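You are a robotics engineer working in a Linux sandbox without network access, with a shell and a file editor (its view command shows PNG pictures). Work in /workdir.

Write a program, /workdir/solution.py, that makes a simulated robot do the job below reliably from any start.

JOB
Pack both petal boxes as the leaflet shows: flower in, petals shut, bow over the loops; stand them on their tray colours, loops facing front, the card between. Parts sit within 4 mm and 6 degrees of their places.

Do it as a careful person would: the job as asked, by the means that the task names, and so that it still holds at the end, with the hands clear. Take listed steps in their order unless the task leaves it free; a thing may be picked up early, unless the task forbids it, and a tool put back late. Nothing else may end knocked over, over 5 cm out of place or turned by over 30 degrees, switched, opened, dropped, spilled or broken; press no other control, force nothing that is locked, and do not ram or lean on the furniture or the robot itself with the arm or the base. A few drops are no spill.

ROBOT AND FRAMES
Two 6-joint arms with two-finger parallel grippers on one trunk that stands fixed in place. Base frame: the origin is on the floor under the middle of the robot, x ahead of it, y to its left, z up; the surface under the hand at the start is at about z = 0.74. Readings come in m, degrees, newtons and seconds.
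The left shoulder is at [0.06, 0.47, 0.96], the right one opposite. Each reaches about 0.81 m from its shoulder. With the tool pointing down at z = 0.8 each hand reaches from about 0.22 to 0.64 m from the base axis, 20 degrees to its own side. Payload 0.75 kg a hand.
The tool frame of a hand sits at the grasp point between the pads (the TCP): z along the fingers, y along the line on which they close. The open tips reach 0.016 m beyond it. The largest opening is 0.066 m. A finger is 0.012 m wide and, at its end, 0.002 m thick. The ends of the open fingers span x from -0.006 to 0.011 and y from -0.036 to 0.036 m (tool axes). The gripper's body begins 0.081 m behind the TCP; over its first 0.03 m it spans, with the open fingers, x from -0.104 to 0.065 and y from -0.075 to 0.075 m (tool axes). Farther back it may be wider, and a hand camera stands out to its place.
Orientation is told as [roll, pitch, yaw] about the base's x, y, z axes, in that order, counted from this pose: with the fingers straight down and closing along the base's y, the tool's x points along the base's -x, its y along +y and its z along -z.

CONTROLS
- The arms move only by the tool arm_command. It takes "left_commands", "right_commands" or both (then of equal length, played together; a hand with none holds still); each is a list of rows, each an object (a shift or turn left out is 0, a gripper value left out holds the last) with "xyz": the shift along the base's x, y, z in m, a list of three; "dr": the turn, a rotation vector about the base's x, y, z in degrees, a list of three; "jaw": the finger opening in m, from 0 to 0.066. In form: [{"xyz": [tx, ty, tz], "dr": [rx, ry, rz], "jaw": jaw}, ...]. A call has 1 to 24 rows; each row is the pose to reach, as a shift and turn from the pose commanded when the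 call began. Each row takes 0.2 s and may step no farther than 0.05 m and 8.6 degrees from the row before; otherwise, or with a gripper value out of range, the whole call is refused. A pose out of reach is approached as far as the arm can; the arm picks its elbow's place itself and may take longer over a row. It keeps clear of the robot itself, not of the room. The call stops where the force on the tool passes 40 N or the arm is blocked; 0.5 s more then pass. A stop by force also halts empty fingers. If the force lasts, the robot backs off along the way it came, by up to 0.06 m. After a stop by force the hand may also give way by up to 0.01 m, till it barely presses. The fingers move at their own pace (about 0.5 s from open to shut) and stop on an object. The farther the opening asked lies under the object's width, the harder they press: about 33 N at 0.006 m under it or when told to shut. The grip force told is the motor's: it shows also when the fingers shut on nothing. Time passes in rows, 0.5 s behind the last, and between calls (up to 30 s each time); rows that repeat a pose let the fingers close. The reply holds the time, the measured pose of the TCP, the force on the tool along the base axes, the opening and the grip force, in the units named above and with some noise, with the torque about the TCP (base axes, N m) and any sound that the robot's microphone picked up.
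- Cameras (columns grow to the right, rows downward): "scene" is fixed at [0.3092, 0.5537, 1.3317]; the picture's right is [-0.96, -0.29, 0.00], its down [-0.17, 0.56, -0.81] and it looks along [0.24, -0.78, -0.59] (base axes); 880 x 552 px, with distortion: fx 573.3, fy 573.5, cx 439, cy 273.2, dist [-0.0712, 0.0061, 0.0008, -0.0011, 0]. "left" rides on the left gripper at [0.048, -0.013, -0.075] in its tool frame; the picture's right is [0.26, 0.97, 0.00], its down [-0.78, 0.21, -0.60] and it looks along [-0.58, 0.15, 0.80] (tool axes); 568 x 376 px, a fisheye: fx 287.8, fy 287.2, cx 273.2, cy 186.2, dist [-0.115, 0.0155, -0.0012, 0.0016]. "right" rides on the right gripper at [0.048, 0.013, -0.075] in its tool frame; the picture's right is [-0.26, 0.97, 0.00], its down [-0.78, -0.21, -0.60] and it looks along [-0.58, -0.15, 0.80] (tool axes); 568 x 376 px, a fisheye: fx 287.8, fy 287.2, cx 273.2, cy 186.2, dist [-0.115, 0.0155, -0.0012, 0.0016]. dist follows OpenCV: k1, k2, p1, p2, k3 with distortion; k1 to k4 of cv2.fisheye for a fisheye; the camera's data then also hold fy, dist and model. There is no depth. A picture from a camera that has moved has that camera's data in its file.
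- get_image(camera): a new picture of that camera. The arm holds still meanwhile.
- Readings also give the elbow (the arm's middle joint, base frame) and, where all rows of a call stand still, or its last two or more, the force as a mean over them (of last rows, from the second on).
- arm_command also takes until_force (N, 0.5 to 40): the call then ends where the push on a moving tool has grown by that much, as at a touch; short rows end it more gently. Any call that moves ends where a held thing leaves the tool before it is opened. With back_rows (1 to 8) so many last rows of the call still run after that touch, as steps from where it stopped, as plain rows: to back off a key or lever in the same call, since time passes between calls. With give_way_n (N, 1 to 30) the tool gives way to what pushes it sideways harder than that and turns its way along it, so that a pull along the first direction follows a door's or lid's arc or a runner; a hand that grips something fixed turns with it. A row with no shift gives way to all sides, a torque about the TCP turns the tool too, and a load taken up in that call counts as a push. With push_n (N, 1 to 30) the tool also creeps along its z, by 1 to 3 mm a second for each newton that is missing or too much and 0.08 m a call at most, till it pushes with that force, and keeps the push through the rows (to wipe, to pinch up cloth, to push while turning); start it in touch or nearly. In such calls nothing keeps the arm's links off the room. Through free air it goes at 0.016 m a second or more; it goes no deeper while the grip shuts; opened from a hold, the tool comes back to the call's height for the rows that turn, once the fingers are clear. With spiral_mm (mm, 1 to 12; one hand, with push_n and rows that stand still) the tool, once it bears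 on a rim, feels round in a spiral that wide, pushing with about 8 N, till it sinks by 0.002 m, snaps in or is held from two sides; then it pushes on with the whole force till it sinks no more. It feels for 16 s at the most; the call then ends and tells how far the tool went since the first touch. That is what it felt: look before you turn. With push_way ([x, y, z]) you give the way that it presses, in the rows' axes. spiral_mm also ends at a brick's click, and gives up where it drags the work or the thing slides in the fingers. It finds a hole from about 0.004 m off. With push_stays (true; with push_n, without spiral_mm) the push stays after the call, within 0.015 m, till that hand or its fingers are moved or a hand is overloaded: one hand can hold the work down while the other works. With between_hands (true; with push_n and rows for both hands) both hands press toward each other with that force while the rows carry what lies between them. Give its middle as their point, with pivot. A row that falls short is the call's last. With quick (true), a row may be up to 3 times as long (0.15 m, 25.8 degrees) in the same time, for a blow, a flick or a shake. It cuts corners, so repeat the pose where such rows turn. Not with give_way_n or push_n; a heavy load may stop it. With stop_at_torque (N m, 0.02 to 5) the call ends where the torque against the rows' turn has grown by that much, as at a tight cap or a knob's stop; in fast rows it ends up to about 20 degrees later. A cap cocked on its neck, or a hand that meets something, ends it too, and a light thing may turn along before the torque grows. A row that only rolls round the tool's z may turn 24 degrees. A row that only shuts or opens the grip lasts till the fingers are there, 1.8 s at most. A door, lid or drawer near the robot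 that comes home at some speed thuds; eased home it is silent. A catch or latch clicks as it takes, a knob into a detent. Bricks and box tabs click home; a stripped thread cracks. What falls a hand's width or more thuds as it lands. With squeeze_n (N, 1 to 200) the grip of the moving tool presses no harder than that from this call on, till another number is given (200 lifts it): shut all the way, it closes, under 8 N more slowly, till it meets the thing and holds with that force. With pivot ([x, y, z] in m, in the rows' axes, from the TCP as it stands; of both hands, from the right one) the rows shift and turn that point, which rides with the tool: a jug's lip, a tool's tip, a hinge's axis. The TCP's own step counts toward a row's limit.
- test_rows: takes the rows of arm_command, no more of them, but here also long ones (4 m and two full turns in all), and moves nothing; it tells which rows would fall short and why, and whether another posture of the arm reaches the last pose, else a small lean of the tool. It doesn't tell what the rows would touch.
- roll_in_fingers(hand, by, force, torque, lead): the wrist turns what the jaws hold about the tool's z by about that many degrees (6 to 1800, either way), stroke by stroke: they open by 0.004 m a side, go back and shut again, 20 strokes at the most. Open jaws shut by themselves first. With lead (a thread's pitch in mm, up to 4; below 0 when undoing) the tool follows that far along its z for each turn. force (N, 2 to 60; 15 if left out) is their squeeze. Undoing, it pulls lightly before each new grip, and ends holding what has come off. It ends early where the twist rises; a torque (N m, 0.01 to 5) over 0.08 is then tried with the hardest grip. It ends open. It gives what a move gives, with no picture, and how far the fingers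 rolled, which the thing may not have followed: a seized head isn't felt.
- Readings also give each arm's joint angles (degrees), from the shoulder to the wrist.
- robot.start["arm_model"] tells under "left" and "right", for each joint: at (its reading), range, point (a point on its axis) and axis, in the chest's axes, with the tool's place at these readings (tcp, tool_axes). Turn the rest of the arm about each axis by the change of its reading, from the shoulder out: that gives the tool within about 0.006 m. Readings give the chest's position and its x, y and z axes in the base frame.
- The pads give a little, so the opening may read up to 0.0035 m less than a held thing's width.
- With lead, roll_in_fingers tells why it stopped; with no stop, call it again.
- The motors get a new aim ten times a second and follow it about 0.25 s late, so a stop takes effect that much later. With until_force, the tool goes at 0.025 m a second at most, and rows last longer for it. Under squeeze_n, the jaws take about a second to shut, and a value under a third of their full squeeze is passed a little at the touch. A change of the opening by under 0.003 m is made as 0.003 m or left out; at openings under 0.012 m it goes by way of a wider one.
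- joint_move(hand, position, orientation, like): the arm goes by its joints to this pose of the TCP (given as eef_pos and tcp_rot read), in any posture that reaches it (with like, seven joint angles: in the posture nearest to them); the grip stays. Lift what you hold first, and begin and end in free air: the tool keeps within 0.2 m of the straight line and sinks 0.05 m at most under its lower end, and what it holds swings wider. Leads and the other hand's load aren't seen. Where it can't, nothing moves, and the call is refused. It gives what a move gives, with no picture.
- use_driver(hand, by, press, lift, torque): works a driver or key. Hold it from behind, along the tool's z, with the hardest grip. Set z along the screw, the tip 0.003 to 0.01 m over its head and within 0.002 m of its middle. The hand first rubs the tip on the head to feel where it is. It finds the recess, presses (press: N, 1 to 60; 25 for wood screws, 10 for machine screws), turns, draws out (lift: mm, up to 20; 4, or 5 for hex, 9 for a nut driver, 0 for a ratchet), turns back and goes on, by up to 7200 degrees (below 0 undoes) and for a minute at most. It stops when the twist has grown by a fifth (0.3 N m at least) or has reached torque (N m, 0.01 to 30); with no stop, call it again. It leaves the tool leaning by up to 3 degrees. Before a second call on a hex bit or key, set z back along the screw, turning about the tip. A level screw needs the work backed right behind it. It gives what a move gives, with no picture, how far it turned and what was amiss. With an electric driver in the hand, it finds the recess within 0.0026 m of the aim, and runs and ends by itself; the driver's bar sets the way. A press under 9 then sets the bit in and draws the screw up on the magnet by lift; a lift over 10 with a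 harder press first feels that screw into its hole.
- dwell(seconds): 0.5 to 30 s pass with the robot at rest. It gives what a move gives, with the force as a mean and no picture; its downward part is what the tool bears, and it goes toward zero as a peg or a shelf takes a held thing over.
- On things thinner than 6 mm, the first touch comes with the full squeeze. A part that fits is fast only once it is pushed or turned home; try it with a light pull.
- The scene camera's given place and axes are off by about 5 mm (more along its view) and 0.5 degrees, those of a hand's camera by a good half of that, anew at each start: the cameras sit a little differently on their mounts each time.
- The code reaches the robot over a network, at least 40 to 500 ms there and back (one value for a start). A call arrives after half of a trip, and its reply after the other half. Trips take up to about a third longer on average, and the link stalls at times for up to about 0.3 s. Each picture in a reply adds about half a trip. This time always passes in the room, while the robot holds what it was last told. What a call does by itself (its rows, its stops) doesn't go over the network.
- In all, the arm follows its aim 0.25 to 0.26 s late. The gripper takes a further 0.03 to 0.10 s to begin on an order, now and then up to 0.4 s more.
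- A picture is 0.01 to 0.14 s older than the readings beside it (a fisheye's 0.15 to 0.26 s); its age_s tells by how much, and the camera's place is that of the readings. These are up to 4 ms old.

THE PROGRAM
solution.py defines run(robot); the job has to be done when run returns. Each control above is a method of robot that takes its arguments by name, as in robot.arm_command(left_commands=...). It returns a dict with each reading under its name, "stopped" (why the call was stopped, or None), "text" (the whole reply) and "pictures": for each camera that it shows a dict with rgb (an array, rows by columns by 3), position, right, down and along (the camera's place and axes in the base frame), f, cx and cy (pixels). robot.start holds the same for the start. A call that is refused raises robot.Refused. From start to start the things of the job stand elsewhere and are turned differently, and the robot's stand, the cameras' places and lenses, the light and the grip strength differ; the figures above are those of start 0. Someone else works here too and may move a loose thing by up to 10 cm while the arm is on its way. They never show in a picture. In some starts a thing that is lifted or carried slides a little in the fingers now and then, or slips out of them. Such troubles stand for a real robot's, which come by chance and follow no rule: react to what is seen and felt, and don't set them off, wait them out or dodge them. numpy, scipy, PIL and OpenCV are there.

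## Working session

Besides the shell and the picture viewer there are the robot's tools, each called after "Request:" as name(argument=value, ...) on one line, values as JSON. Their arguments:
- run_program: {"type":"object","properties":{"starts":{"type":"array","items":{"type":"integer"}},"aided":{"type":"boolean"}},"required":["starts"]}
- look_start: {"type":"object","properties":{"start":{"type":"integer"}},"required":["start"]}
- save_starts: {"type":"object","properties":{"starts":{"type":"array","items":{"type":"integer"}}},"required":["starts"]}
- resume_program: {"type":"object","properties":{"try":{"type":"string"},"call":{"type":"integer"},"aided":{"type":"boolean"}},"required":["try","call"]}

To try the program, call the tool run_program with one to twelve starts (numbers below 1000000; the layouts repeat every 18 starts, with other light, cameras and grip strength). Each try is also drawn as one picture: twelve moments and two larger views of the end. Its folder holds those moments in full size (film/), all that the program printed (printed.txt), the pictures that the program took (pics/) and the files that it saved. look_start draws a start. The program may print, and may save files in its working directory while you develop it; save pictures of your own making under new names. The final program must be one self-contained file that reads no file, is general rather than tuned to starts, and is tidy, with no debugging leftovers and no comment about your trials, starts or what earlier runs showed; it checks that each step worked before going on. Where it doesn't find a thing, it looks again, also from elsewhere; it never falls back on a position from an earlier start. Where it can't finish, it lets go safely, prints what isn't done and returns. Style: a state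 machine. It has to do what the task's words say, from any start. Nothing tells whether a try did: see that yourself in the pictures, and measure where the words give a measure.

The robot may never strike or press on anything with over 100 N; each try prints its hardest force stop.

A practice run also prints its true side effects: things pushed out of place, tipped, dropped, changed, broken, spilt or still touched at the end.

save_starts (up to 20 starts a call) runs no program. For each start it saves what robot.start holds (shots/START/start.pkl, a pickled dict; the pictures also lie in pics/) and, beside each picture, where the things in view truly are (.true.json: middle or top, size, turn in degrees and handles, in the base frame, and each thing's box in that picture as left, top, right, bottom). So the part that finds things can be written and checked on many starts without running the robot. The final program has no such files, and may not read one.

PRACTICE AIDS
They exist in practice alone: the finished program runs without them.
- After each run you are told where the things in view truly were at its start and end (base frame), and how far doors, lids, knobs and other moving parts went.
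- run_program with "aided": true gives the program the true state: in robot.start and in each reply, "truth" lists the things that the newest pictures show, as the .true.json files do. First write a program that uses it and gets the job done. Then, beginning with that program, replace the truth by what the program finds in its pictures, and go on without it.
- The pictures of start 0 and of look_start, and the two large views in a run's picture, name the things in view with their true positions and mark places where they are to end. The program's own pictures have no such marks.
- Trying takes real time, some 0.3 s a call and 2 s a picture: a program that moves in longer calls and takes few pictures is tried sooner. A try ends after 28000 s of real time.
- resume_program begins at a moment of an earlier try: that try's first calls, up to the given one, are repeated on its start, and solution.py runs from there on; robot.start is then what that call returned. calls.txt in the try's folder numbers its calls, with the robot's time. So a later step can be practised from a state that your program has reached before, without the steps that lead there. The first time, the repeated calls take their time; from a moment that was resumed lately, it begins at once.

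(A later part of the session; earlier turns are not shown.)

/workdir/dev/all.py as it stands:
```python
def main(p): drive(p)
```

Request:
resume_program(try="043_start111", call=388, aided=true)

```text
start 111: the program ran to its end; ended at 816 s after 126 calls; force stops 0; side effects: none; picture: runs/047_start111/film.png
truly, at the start (base frame, m): wooden favour tray middle [0.494, -0.023, 0.749], turned -95.0 degrees; green favour box middle [0.306, 0.024, 0.74], turned -69.0 degrees; yellow wax rose middle [0.447, 0.285, 0.755], turned -87.0 degrees; ribbon bow middle [0.355, 0.15, 0.746], turned -103.0 degrees; pink favour box middle [0.377, -0.151, 0.74], turned -25.0 degrees; purple wax peony middle [0.427, -0.308, 0.75], turned -86.0 degrees; ribbon bow middle [0.291, -0.333, 0.746], turned 29.0 degrees; greeting card middle [0.512, -0.321, 0.773], turned -96.0 degrees; green box front loop petal middle [0.285, 0.077, 0.757], turned to 72.1 degrees (shut 0.0, open 70.0); green box left petal middle [0.353, 0.042, 0.752], turned to 72.2 degrees (shut 0.0, open 70.0); pink box right petal middle [0.355, -0.197, 0.752], turned to 72.2 degrees (shut 0.0, open 70.0); pink box back loop petal middle [0.428, -0.175, 0.757], turned to 72.1 degrees (shut 0.0, open 70.0); green box right petal middle [0.259, 0.006, 0.752], turned to 72.2 degrees (shut 0.0, open 70.0); green box back loop petal middle [0.326, -0.029, 0.757], turned to 72.1 degrees (shut 0.0, open 70.0); pink box front loop petal middle [0.325, -0.127, 0.757], turned to 72.1 degrees (shut 0.0, open 70.0); pink box left petal middle [0.398, -0.106, 0.752], turned to 72.2 degrees (shut 0.0, open 70.0)
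truly, at the end (base frame, m): wooden favour tray middle [0.332, -0.001, 0.749], turned -89.0 degrees; green favour box middle [0.33, 0.089, 0.746], turned -175.0 degrees; yellow wax rose middle [0.33, 0.086, 0.762], turned -168.0 degrees; ribbon bow middle [0.331, 0.089, 0.81], turned -175.0 degrees; pink favour box middle [0.334, -0.091, 0.746], turned 177.0 degrees; purple wax peony middle [0.333, -0.086, 0.757], turned 0.0 degrees; ribbon bow middle [0.335, -0.091, 0.81], turned 178.0 degrees; greeting card middle [0.512, -0.321, 0.773], turned -96.0 degrees; pink box front loop petal middle [0.355, -0.092, 0.779], turned to -0.0 degrees (shut 0.0, open 70.0); green box front loop petal middle [0.351, 0.091, 0.779], turned to -0.0 degrees (shut 0.0, open 70.0); green box back loop petal middle [0.309, 0.087, 0.779], turned to -0.0 degrees (shut 0.0, open 70.0); pink box back loop petal middle [0.313, -0.09, 0.779], turned to -0.0 degrees (shut 0.0, open 70.0); green box right petal middle [0.328, 0.116, 0.772], turned to 5.1 degrees (shut 0.0, open 70.0); pink box left petal middle [0.333, -0.118, 0.772], turned to 5.7 degrees (shut 0.0, open 70.0); pink box right petal middle [0.335, -0.064, 0.772], turned to 5.0 degrees (shut 0.0, open 70.0); green box left petal middle [0.333, 0.063, 0.772], turned to 4.6 degrees (shut 0.0, open 70.0)
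truly, parts that move: green box front loop petal turns from 0 (shut) to 70 (open) degrees: 72.1 at the start, -0 to 72.1 on the way, -0 at the end; green box left petal turns from 0 (shut) to 70 (open) degrees: 72.2 at the start, -0 to 72.2 on the way, 4.6 at the end; pink box right petal turns from 0 (shut) to 70 (open) degrees: 72.2 at the start, -0 to 72.2 on the way, 5 at the end; pink box back loop petal turns from 0 (shut) to 70 (open) degrees: 72.1 at the start, -0 to 72.1 on the way, -0 at the end; green box right petal turns from 0 (shut) to 70 (open) degrees: 72.2 at the start, -0 to 72.2 on the way, 5.1 at the end; green box back loop petal turns from 0 (shut) to 70 (open) degrees: 72.1 at the start, -0 to 72.1 on the way, -0 at the end; pink box front loop petal turns from 0 (shut) to 70 (open) degrees: 72.1 at the start, -0 to 72.1 on the way, -0 at the end; pink box left petal turns from 0 (shut) to 70 (open) degrees: 72.2 at the start, -0 to 72.2 on the way, 5.7 at the end
```

```bash
cd /workdir; grep -E '^(push|    (heavy|eased|open))' runs/047_start111/notes.txt | sed 's/-0\.0/0/g; s/ z6//g; s/g 0 0 0 0/g/; s/p 0 0 0 0/p/; s/ F-*[0-9]*//g; s/  */ /g' | tr '\n' ' ' | sed 's/push 0.0005/\n/g'
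```

```text
 way 1 t678   heavy l 331.0 90.4 22.9 r6.9 r 332.5 -91.2 21.6 r-6.2 g y-174 z7 | p y175 | T 332 2 -89   eased l 330.8 90.4 22.9 r6.3 r 332.4 -91.3 21.6 r-5.5   open g 0 4.5 0 5.3 y-175 | p 0 5.1 0 5.0 y177 | T 332 2 -89 G [5.2 4.4] [4.2 5.3] [ 0. -1.] [-1. 1.] 
 way 1 t689   heavy l 330.7 89.9 21.8 r6.8 r 332.5 -91.4 21.3 r-6.1 g y-174 z7 | p y175 z7 | T 331 1 -89   eased l 330.6 89.9 21.9 r6.0 r 332.1 -91.2 21.4 r-5.5   open g 0 6.0 0 3.8 y-175 | p 0 5.0 0 6.4 y177 | T 331 1 -89 G [5.7 3.8] [4.5 6.2] [0. 0.] [-1. 1.] 
 way 1 t699   heavy l 330.7 89.5 23.4 r7.1 r 332.7 -92.1 21.1 r-6.5 g y-174 | p y175 z7 | T 331 1 -89   eased l 330.7 89.4 23.5 r6.5 r 332.8 -91.9 21.3 r-5.9   open g 0 5.5 0 5.2 y-175 | p 0 4.0 0 6.2 y177 | T 332 1 -89 G [5.4 5.1] [3.4 6. ] [ 0. -1.] [-2. 2.] 
 way -1 t711   heavy l 330.5 89.5 21.5 r-6.4 r 334.1 -91.7 22.2 r7.0 g y175 z7 | p y-174 z7 | T 332 1 -89   eased l 330.7 89.4 21.5 r-5.8 r 334.3 -91.5 22.1 r6.3   open g 0 5.4 0 5.9 y177 | p 0 4.8 0 5.1 y-175 | T 332 1 -89 G [5.5 6. ] [4.2 4.8] [ 0. -1.] [-2. 2.] 
 way -1 t722   heavy l 331.3 89.4 21.4 r-6.4 r 333.5 -91.8 21.3 r7.0 g y175 | p y-174 | T 332 1 -89   eased l 331.5 89.4 21.4 r-5.7 r 333.4 -91.5 21.2 r6.3   open g 0 5.4 0 4.4 y177 | p 0 5.9 0 4.0 y-175 | T 332 1 -89 G [5.7 4.1] [5.6 4.4] [ 0. -1.] [-2. 2.] 
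 way 1 t733   heavy l 332.0 89.8 21.9 r6.9 r 333.1 -91.8 20.7 r-6.1 g y-174 | p y175 z7 | T 332 1 -89   eased l 332.0 89.7 22.0 r6.2 r 332.9 -91.9 20.7 r-5.4   open g 0 5.8 0 5.6 y-176 | p 0 5.4 0 4.4 y177 | T 332 1 -89 G [5.6 5.6] [4.8 4.8] [ 0. -1.] [-2. 2.] 
 way 1 t744   heavy l 331.0 89.1 21.5 r6.8 r 331.8 -92.3 21.0 r-6.3 g y-174 | p y175 z7 | T 332 0 -89   eased l 330.7 89.2 21.6 r6.1 r 331.4 -92.0 21.2 r-5.5   open g 0 5.1 0 4.7 y-175 | p 0 4.0 0 5.9 y177 | T 332 1 -89 G [4.9 4.7] [3.4 5.8] [ 0. -2.] [-2. 2.] 
 way 1 t755   heavy l 330.4 88.5 22.0 r7.6 r 331.6 -92.7 19.9 r-7.4 g y-174 | p y175 z7 | T 332 0 -89   eased l 330.3 88.3 22.2 r7.1 r 331.5 -92.6 20.2 r-6.8   open g 0 6.0 0 5.5 y-175 | p 0 5.4 0 6.5 y177 | T 332 0 -89 G [5.9 5.5] [4.8 6.4] [-1. -2.] [-2. 3.] 
 way 1 t767   heavy l 329.9 88.2 21.9 r7.8 r 332.9 -93.3 21.6 r-6.9 g y-174 | p y175 z7 | T 332 0 -89   eased l 329.1 88.0 22.1 r7.2 r 332.4 -93.2 21.8 r-6.1   open g 0 5.2 0 4.6 y-175 | p 0 5.4 0 5.0 y177 | T 331 0 -89 G [4.9 4.6] [4.8 5.4] [ 0. -1.] [-2. 3.] 
 way -1 t779   heavy l 329.2 88.2 22.4 r-6.7 r 333.2 -93.2 22.2 r8.5 g y176 z7 | p y-173 z7 | T 331 0 -89   eased l 329.3 88.2 22.4 r-6.1 r 333.4 -93.1 22.2 r8.0   open g 0 4.9 0 4.8 y177 | p 0 5.1 0 4.9 y-175 | T 331 0 -89 G [5.2 4.8] [4.7 4.6] [ 0. -2.] [-3. 2.] 
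 way -1 t790   heavy l 330.1 88.0 22.0 r-6.4 r 334.0 -93.0 21.3 r8.5 g y176 | p y-173 z8 | T 332 0 -89   eased l 330.2 88.1 22.0 r-5.8 r 334.0 -93.0 21.3 r8.0   open g 0 5.0 0 4.7 y177 | p 0 6.2 0 5.9 y-175 | T 332 0 -89 G [5.2 4.6] [6.1 5.7] [-1. -2.] [-2. 3.] 
 way 1 t802   heavy l 330.3 87.9 21.7 r7.9 r 333.9 -93.4 21.1 r-6.3 g y-173 | p y176 z7 | T 332 -1 -89   eased l 330.2 88.0 21.8 r7.3 r 333.9 -93.3 21.2 r-5.7   open g 0 4.9 0 4.8 y-175 | p 0 4.1 0 5.6 y177 | T 332 -1 -89 G [4.7 4.6] [3.6 5.8] [ 0. -2.] [-1. 3.] 
 way 1 t813   heavy l 329.1 87.8 22.3 r8.1 r 333.7 -93.6 21.0 r-6.6 g y-173 | p y176 z7 | T 332 -1 -89   eased l 329.1 87.8 22.4 r7.6 r 333.9 -93.4 21.1 r-6.0   open g 0 5.1 0 4.6 y-175 | p 0 5.0 0 5.7 y177 | T 332 -1 -89 G [5. 4.5] [4.4 5.8] [ 0. -3.] [-1. 5.] 
```

```bash
cd /workdir; wc -l src/*.py dev/x.py dev/all.py; cat src/c_moves.py
```

```text
   319 src/a_core.py
   671 src/b_vision.py
   333 src/c_moves.py
   548 src/d_job.py
    84 src/e_run.py
   120 dev/x.py
     1 dev/all.py
  2076 total


# ---------------------------------------------------------------- where a hand can be

def at_tip(tip, R):
    """The tool pose that has the fingers' ends at this point."""
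    return np.asarray(tip, float) - R @ TIP, R


def tip_of(pose):
    return pose[0] + pose[1] @ TIP


def drawn_back(pose, by):
    return pose[0] - pose[1][:, 2] * by, pose[1]


def raised(pose, by):
    return pose[0] + UP * by, pose[1]


def no_lower(pose, height):
    return raised(pose, max(0.0, height - tip_of(pose)[2]))


def carried(pose, start, end):
    """Where a pose goes that rides on a frame which moves from start to end."""
    spin = end[1] @ start[1].T
    return end[0] + spin @ (pose[0] - start[0]), spin @ pose[1]


HAND_CORNERS = np.array([[x, y * side, z] for x, y, z in ((0.03, 0.075, -0.065), (-0.03, 0.075, -0.065), (0.03, 0.075, -0.11),
                                                          (-0.03, 0.075, -0.11), (0.068, 0.03, -0.07), (0.068, 0.03, -0.11),
                                                          (-0.112, 0.021, -0.1)) for side in (-1, 1)])
STAND_FRONT, STAND_TOP = 0.179, 0.864       # the robot's own stand, with a margin


def strain(hand, pose):
    """How awkward a pose is for an arm; infinite where the arm cannot take it."""
    found = postures(hand, *pose)
    wrist, corners = pose[0] - HAND * pose[1][:, 2], pose[0] + HAND_CORNERS @ pose[1].T
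    if (not found or not within_limits(found[0]) or abs(found[0][5]) > 162 or found[0][4] < 15 or wrist[0] < 0.19
            or np.any((corners[:, 0] < STAND_FRONT) & (corners[:, 2] < STAND_TOP))):
        return np.inf
    stretch = np.linalg.norm(wrist - shoulder(hand))
    return (max(0, stretch - 0.52) / 0.04) ** 2 + (max(0, 0.25 - wrist[0]) / 0.05) ** 2 + (found[0][5] / 160) ** 4


def gap(pose, jaw, points):
    """About how far the hand stays from the points."""
    x, y, z = ((points - pose[0]) @ pose[1]).T
    y, back = np.abs(y) - jaw / 2, TIP[2] - z
    fingers = np.max([-0.0013 - 0.33 * back - x, x - 0.0088 - 0.21 * back, -y, y - 0.002 - 0.39 * back, -back], 0)
    body = np.max([np.abs(x) - 0.027, y - 0.045, 0.071 - back], 0)
    cameras = np.max([x - 0.068, -0.113 - x, y + jaw / 2 - 0.03, np.where(x > 0, 0.085, 0.11) - back], 0)
    return min(fingers.min(), body.min(), cameras.min())


def crowding(pose, jaw, points):
    room = gap(pose, jaw, points)
    return np.inf if room < 0.002 else (max(0, 0.012 - room) / 0.004) ** 2


def from_line(points, a, b):
    """The level distances of points from the line between a and b."""
    way = (b - a)[:2]
    t = np.clip((points[:, :2] - a[:2]) @ way / (way @ way + 1e-9), 0, 1)
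    return np.linalg.norm(points[:, :2] - a[:2] - t[:, None] * way, axis=1)


# ---------------------------------------------------------------- how things are gripped

Grip = namedtuple("Grip", "jaw squeeze widths release radius hang")
GRIPS = {"box": Grip(0.02, 10, (-1, 0.004), 0.02, 0.1, 0.035),
         "flower": Grip(0.056, 6, (0.028, 0.041), 0.047, 0.02, 0),
         "bow": Grip(0.06, 8, (0.02, 0.056), 0.058, 0.03, 0),
         "card": Grip(0.024, 10, (-1, 0.005), 0.016, 0.036, 0.002),
         "tray": Grip(0.042, 10, (0.046, 0.067), 0.042, 0.14, 0)}
Transfer = namedtuple("Transfer", "cost hand pick goal")


def leaning(point, low, axes, leans):
    """Grips about a point, leaning round the line on which the fingers close, with the tips down to low."""
    for R in (axes, axes @ Rz(180)):
        for lean in leans:
            tool = R @ Ry(lean)
            depth = (point[2] - low - 0.005 * abs(np.sin(np.radians(lean)))) / -tool[2, 2]
            yield (lean / 22) ** 2, at_tip(point + tool[:, 2] * depth, tool)


def grips(name, values):
    """The poses in which a thing can be taken, each with a cost."""
    kind, (p, R) = kind_of(name), frame(values)
    if kind == "box":
        for k in (1, 3):
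            origin, axes = petal_frame(k, values[6 + k])
            tip = p + R @ (origin + axes @ [0.0095, 0, 0.044])
            for roll in (90, -90):
                for lean in (0, 12, -12):
                    yield (lean / 10) ** 2, at_tip(tip, R @ pointing(90 * k + 180, 15, roll) @ Ry(lean))
    elif kind == "flower":
        waist, low = (0.015, 0.007) if name == "rose" else (0.008, 0.003)
        for toward in range(0, 180, 30):
            yield from leaning(p + UP * waist, p[2] + low, pointing(toward, 0), (0, 15, -15, 30, -30))
    elif kind == "bow":
        for across, extra in ((0, 0), (90, 8)):
            for cost, pose in leaning(p + UP * 0.006, p[2] + 0.003, R @ Rz(across) @ DOWN, (0, 12, -12, 24, -24, 36, -36)):
                yield cost + extra, pose
    elif kind == "card":
        for tilt in (0, 4, -4, 8, -8):
            for cost, pose in leaning(p + UP * 0.044, p[2] + 0.034, R @ turn([tilt, 0, 0]) @ DOWN, (0, 10, -10, 20, -20, 30, -30)):
                yield cost + (tilt / 4) ** 2, pose
    else:
        for x in POCKET_AT.values():
            for diagonal in (45, -45):
                yield from leaning(p + R @ [x, 0, 0.013], p[2] + 0.008, R @ pointing(diagonal, 0), range(-40, 41, 10))


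# The leaflet leans away at the back of the table.
LEAFLET = np.array([[0.63 + 0.55 * z, y, TABLE + z] for z in np.arange(0.02, 0.27, 0.03) for y in np.arange(-0.24, 0.3, 0.03)])


class Hands:
    """Moves the hands round what stands on the table, and takes things from place to place."""

    def __init__(self, robot):
        self.arms = Arms(robot)
        self.eyes = Eyes(robot, self.arms)
        self.world = self.eyes.world
        self.holder = None          # the frame of the card's holder
        self.holding = None         # the hand, the thing in it, and the thing's frame in the tool's
        self.taken_from = None      # that thing's frame when it was taken
        self.packed = set()         # things that have become part of a box

    def points(self, name, values=None):
        """Points on a thing."""
        values = self.world[name] if values is None else values
        if name == "tray":
            return placed(TRAY, *frame(values))[1]
        return np.vstack([shape[1] for shape in looks_of(name, values, UP).values()])

    def obstacles(self, *but):
        known = [self.points(name) for name in THINGS if self.eyes.sightings[name] and name not in (*but, *self.packed)]
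        return np.vstack(known + [LEAFLET] + ([placed(HOLDER, *self.holder)[1]] if self.holder else []))

    def together(self, paths, step=0.02, **options):
        """Move hands through their waypoints."""
        stop = self.arms.play({hand: self.arms.plan(hand, path, step) for hand, path in paths.items()}, **options)
        if stop:
            raise Trouble(f"a move was stopped: {stop}")

    def go(self, hand, *waypoints, **options):
        self.together({hand: waypoints}, **options)

    def hover(self, hand, pose):
        """Stop exactly at a pose in free air."""
        self.go(hand, pose, pose)
        self.arms.settle({hand: pose})

    def rest_pose(self, hand):
        return at_tip([0.27, -0.45 * SIDE[hand], TABLE + 0.2], pointing(0, 0))

    def park(self, hand):
        if np.linalg.norm(self.arms[hand].pose[0] - self.rest_pose(hand)[0]) > 0.03:
            self.travel(hand, self.rest_pose(hand), alone=False)

    def travel(self, hand, goal, jaw=OPEN, alone=True):
        """Take an empty hand to a pose, over whatever stands between."""
        if alone:
            self.park(OTHER[hand])
        start, points = self.arms[hand].pose, self.obstacles()
        far = np.linalg.norm(start[0] - goal[0]) > 0.06 or np.linalg.norm(turn_of(goal[1] @ start[1].T)) > 25
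        if not far:
            return self.go(hand, (*goal, jaw))
        self.eyes.new_posture(hand)
        near = (from_line(points, start[0], goal[0]) < 0.11) & (points[:, 2] < TABLE + 0.11) & (points[:, 0] < 0.63)
        height = max(points[near, 2], default=TABLE) + 0.04
        start = self.arms[hand].pose
        out = drawn_back(start, min(0.05, max(0, height - tip_of(start)[2])))
        ends = [postures(hand, *no_lower(pose, height)) for pose in (out, goal)]
        if not all(ends):
            raise Trouble(f"the {hand} arm cannot rise over the things")
        a, b = ends[0][0], ends[1][0]
        fine = [no_lower(forward(hand, a + (b - a) * t), height) for t in np.linspace(0, 1, 41)]
        effort = np.cumsum([max(np.linalg.norm(p[0] - q[0]) / 0.038, np.linalg.norm(turn_of(p[1] @ q[1].T)) / 6.8)
                            for p, q in zip(fine, fine[1:])])
        shares = np.interp(np.linspace(0, effort[-1], int(effort[-1]) + 2), np.r_[0, effort], np.linspace(0, 1, 41))
        across = [(*no_lower(forward(hand, a + (b - a) * t), height), jaw) for t in shares]
        self.go(hand, out, across[0][:2], *across, across[-1], (*goal, jaw), step=0.042)

    def look(self, hand, *names):
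        """Take a picture with a hand's camera; gives those of the things that show."""
        view = self.eyes.view(hand)
        return [name for name in names if self.eyes.sight(view, name)]

    def route(self, hand, name, start, end):
        """Waypoints that carry a thing level and low from one tool pose to above another, or None."""
        grip, points = GRIPS[kind_of(name)], self.obstacles(name)
        away = from_line(points, tip_of(start), tip_of(end))
        if kind_of(name) == "box":
            away = away - 0.05
        under = max(points[(away < grip.radius + 0.012) & (points[:, 0] < 0.63), 2], default=TABLE)
        beside = max(points[(away < 0.12) & (points[:, 0] < 0.63), 2], default=TABLE)
        above = {"box": 0.04, "card": 0.036}.get(kind_of(name), 0.007) + grip.hang
        height = max(under + above + 0.014, beside - 0.045, tip_of(start)[2] + 0.02 + grip.hang, tip_of(end)[2] + 0.025 + grip.hang)
        start, end = no_lower(start, height), no_lower(end, height)
        spin = heading((end[1] @ start[1].T)[:, 0])
        rest = turn_of(end[1] @ (Rz(spin) @ start[1]).T)
        for way in (spin, spin - 360 * np.sign(spin)):
            count = int(max(np.linalg.norm(end[0] - start[0]) / 0.026, abs(way) / 6.5)) + 1
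            poses = [at_tip(tip_of(start) + (tip_of(end) - tip_of(start)) * t, turn(rest * t) @ Rz(way * t) @ start[1])
                     for t in np.linspace(0, 1, count + 1)]
            if all(strain(hand, pose) < np.inf for pose in poses) and self.arms[hand].joint_path(poses, postures(hand, *start)[0]):
                return poses
        return None

    def plan(self, name, goals, *hosts):
        """The easiest way to take a thing to one of the goals (cost, frame), or None; hosts are to receive it."""
        values, points = self.world[name], self.obstacles(name, *hosts)
        kind, now = kind_of(name), frame(values)
        jaw, goals = GRIPS[kind].jaw, sorted(goals, key=lambda goal: goal[0])
        picks = []
        for cost, pose in grips(name, values):
            costs = {hand: cost + strain(hand, pose) + 0.2 * strain(hand, drawn_back(pose, 0.08)) for hand in SIDE}
            if min(costs.values()) < np.inf:
                near = crowding(pose, jaw, points)
                picks += [(cost + near, hand, pose) for hand, cost in costs.items()]
        best = Transfer(1e3, None, None, None)
        for cost, hand, pose in sorted(picks, key=lambda pick: pick[0]):
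            for extra, goal in goals:
                if cost + extra >= best.cost:
                    break
                place = carried(pose, now, goal)
                total = cost + extra + strain(hand, place) + np.linalg.norm(turn_of(goal[1] @ now[1].T)) / 200
                if total < best.cost:
                    total += crowding(place, GRIPS[kind].release, points)
                if total < best.cost and (kind == "tray" or self.route(hand, name, pose, place)):
                    best = Transfer(total, hand, pose, goal)
        return best if best.hand else None

    def reach_for(self, name, goals, *hosts):
        """Bring a hand before a thing and look at it there, until it is where the grip was planned for."""
        for _ in range(4):
            transfer = self.plan(name, goals, *hosts)
            if transfer is None:
                raise Trouble(f"no grip takes the {name} where it is to go")
            before = frame(self.world[name])
            self.travel(transfer.hand, drawn_back(transfer.pick, 0.09 if kind_of(name) in ("box", "tray") else 0.07))
            if not self.look(transfer.hand, name):
                self.eyes.sightings[name] = 0
                raise Trouble(f"the {name} is not where it was")
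            now = frame(self.world[name])
            if np.linalg.norm(now[0] - before[0]) < 0.012 and np.linalg.norm(turn_of(now[1] @ before[1].T)) < 7:
                return transfer._replace(pick=carried(transfer.pick, before, now))
        raise Trouble(f"the {name} does not stay in place")

    def close_on(self, name, transfer):
        hand, grip = transfer.hand, GRIPS[kind_of(name)]
        before = (*drawn_back(transfer.pick, 0.028), grip.jaw)
        self.go(hand, before, before, before, squeeze_n=grip.squeeze)
        self.go(hand, transfer.pick, step=0.008)
        width = self.arms.jaw(hand, OPEN if name == "tray" else 0, squeeze_n=grip.squeeze)
        if not grip.widths[0] < width < grip.widths[1]:
            self.arms.jaw(hand, grip.jaw)
            raise Trouble(f"the grip on the {name} is {width * 1000:.0f} mm wide")
        self.hold(hand, name)

    def hold(self, hand, name):
        """Note how a thing sits between the fingers."""
        self.taken_from = frame(self.world[name])
        self.holding = hand, name, carried(self.taken_from, self.arms[hand].pose, (np.zeros(3), np.eye(3)))

    def still_held(self):
        hand, name, _ = self.holding
        return self.arms[hand].width > GRIPS[kind_of(name)].widths[0]

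    def feel_held(self):
        if not self.still_held():
            raise Trouble(f"the {self.holding[1]} has slipped out of the fingers")

    def held_frame(self):
        hand, _, inside = self.holding
        return carried(inside, (np.zeros(3), np.eye(3)), self.arms[hand].pose)

    def pose_for(self, goal):
        """The tool pose that puts the held thing into this frame."""
        return carried((np.zeros(3), np.eye(3)), self.holding[2], goal)

    def expect(self, name, where, spread, more=None):
        """Believe a thing to be in this frame, give or take the spread of its six values and of its petals."""
        values, (p, R) = self.world[name], where
        yaw = heading(R[:, 0])
        lean = turn_of(R @ Rz(-yaw))
        more = values[6:] if more is None else more
        self.world.put(name, np.r_[p, yaw, lean[:2], more], np.r_[spread[:6], [spread[6] if kind_of(name) == "box" else 0.0005] * len(more)])

    def check_held(self, *others):
        """Note how the thing sits in the fingers, and look at others; gives those of them that show."""
        hand, name, _ = self.holding
        self.feel_held()
        kind, view = kind_of(name), self.eyes.view(hand)
        seen = [other for other in others if self.eyes.sight(view, other)]
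        self.expect(name, self.held_frame(), [0.003] * 3 + [0.1 if kind == "flower" else 3] * 3 + [2], [0.0] if kind == "card" else None)
        fit = self.world.fit(view, name, self.world[name], (24, 16, 10, 6, 4, 3))
        if fit.fitting < 0.5 or fit.in_sight < 0.2:
            raise Trouble(f"the {name} does not show in the fingers")
        camera, (at, axes) = self.world.camera(view, fit.x), mounted(hand, self.world[hand + " mount"])
        self.holding = hand, name, carried(frame(fit.x[self.world.at[name]]), camera, (at, axes))
        return seen

    def carry(self, goal):
        """Lift the held thing and bring it over its goal."""
        hand, name, _ = self.holding
        route = self.route(hand, name, self.arms[hand].pose, self.pose_for(goal))
        if route is None:
            raise Trouble(f"the {name} cannot be carried to its goal")
        self.eyes.loose.discard(name)
        self.go(hand, route[0], step=0.012)
        self.feel_held()
        self.eyes.new_posture(hand)
        self.go(hand, *route, step=0.035)
        self.feel_held()

    def let_go(self, spread):
        """Open the fingers, draw the hand back and expect the thing where it was let go."""
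        hand, name, _ = self.holding
        kind, where = kind_of(name), self.held_frame()
        self.arms.jaw(hand, GRIPS[kind].release)
        self.holding = None
        pose = self.arms[hand].pose
        self.go(hand, drawn_back(pose, 0.03), step=0.01)
        self.go(hand, (*drawn_back(pose, 0.09 if kind in ("box", "tray") else 0.07), OPEN), squeeze_n=200)
        self.expect(name, where, spread)
```

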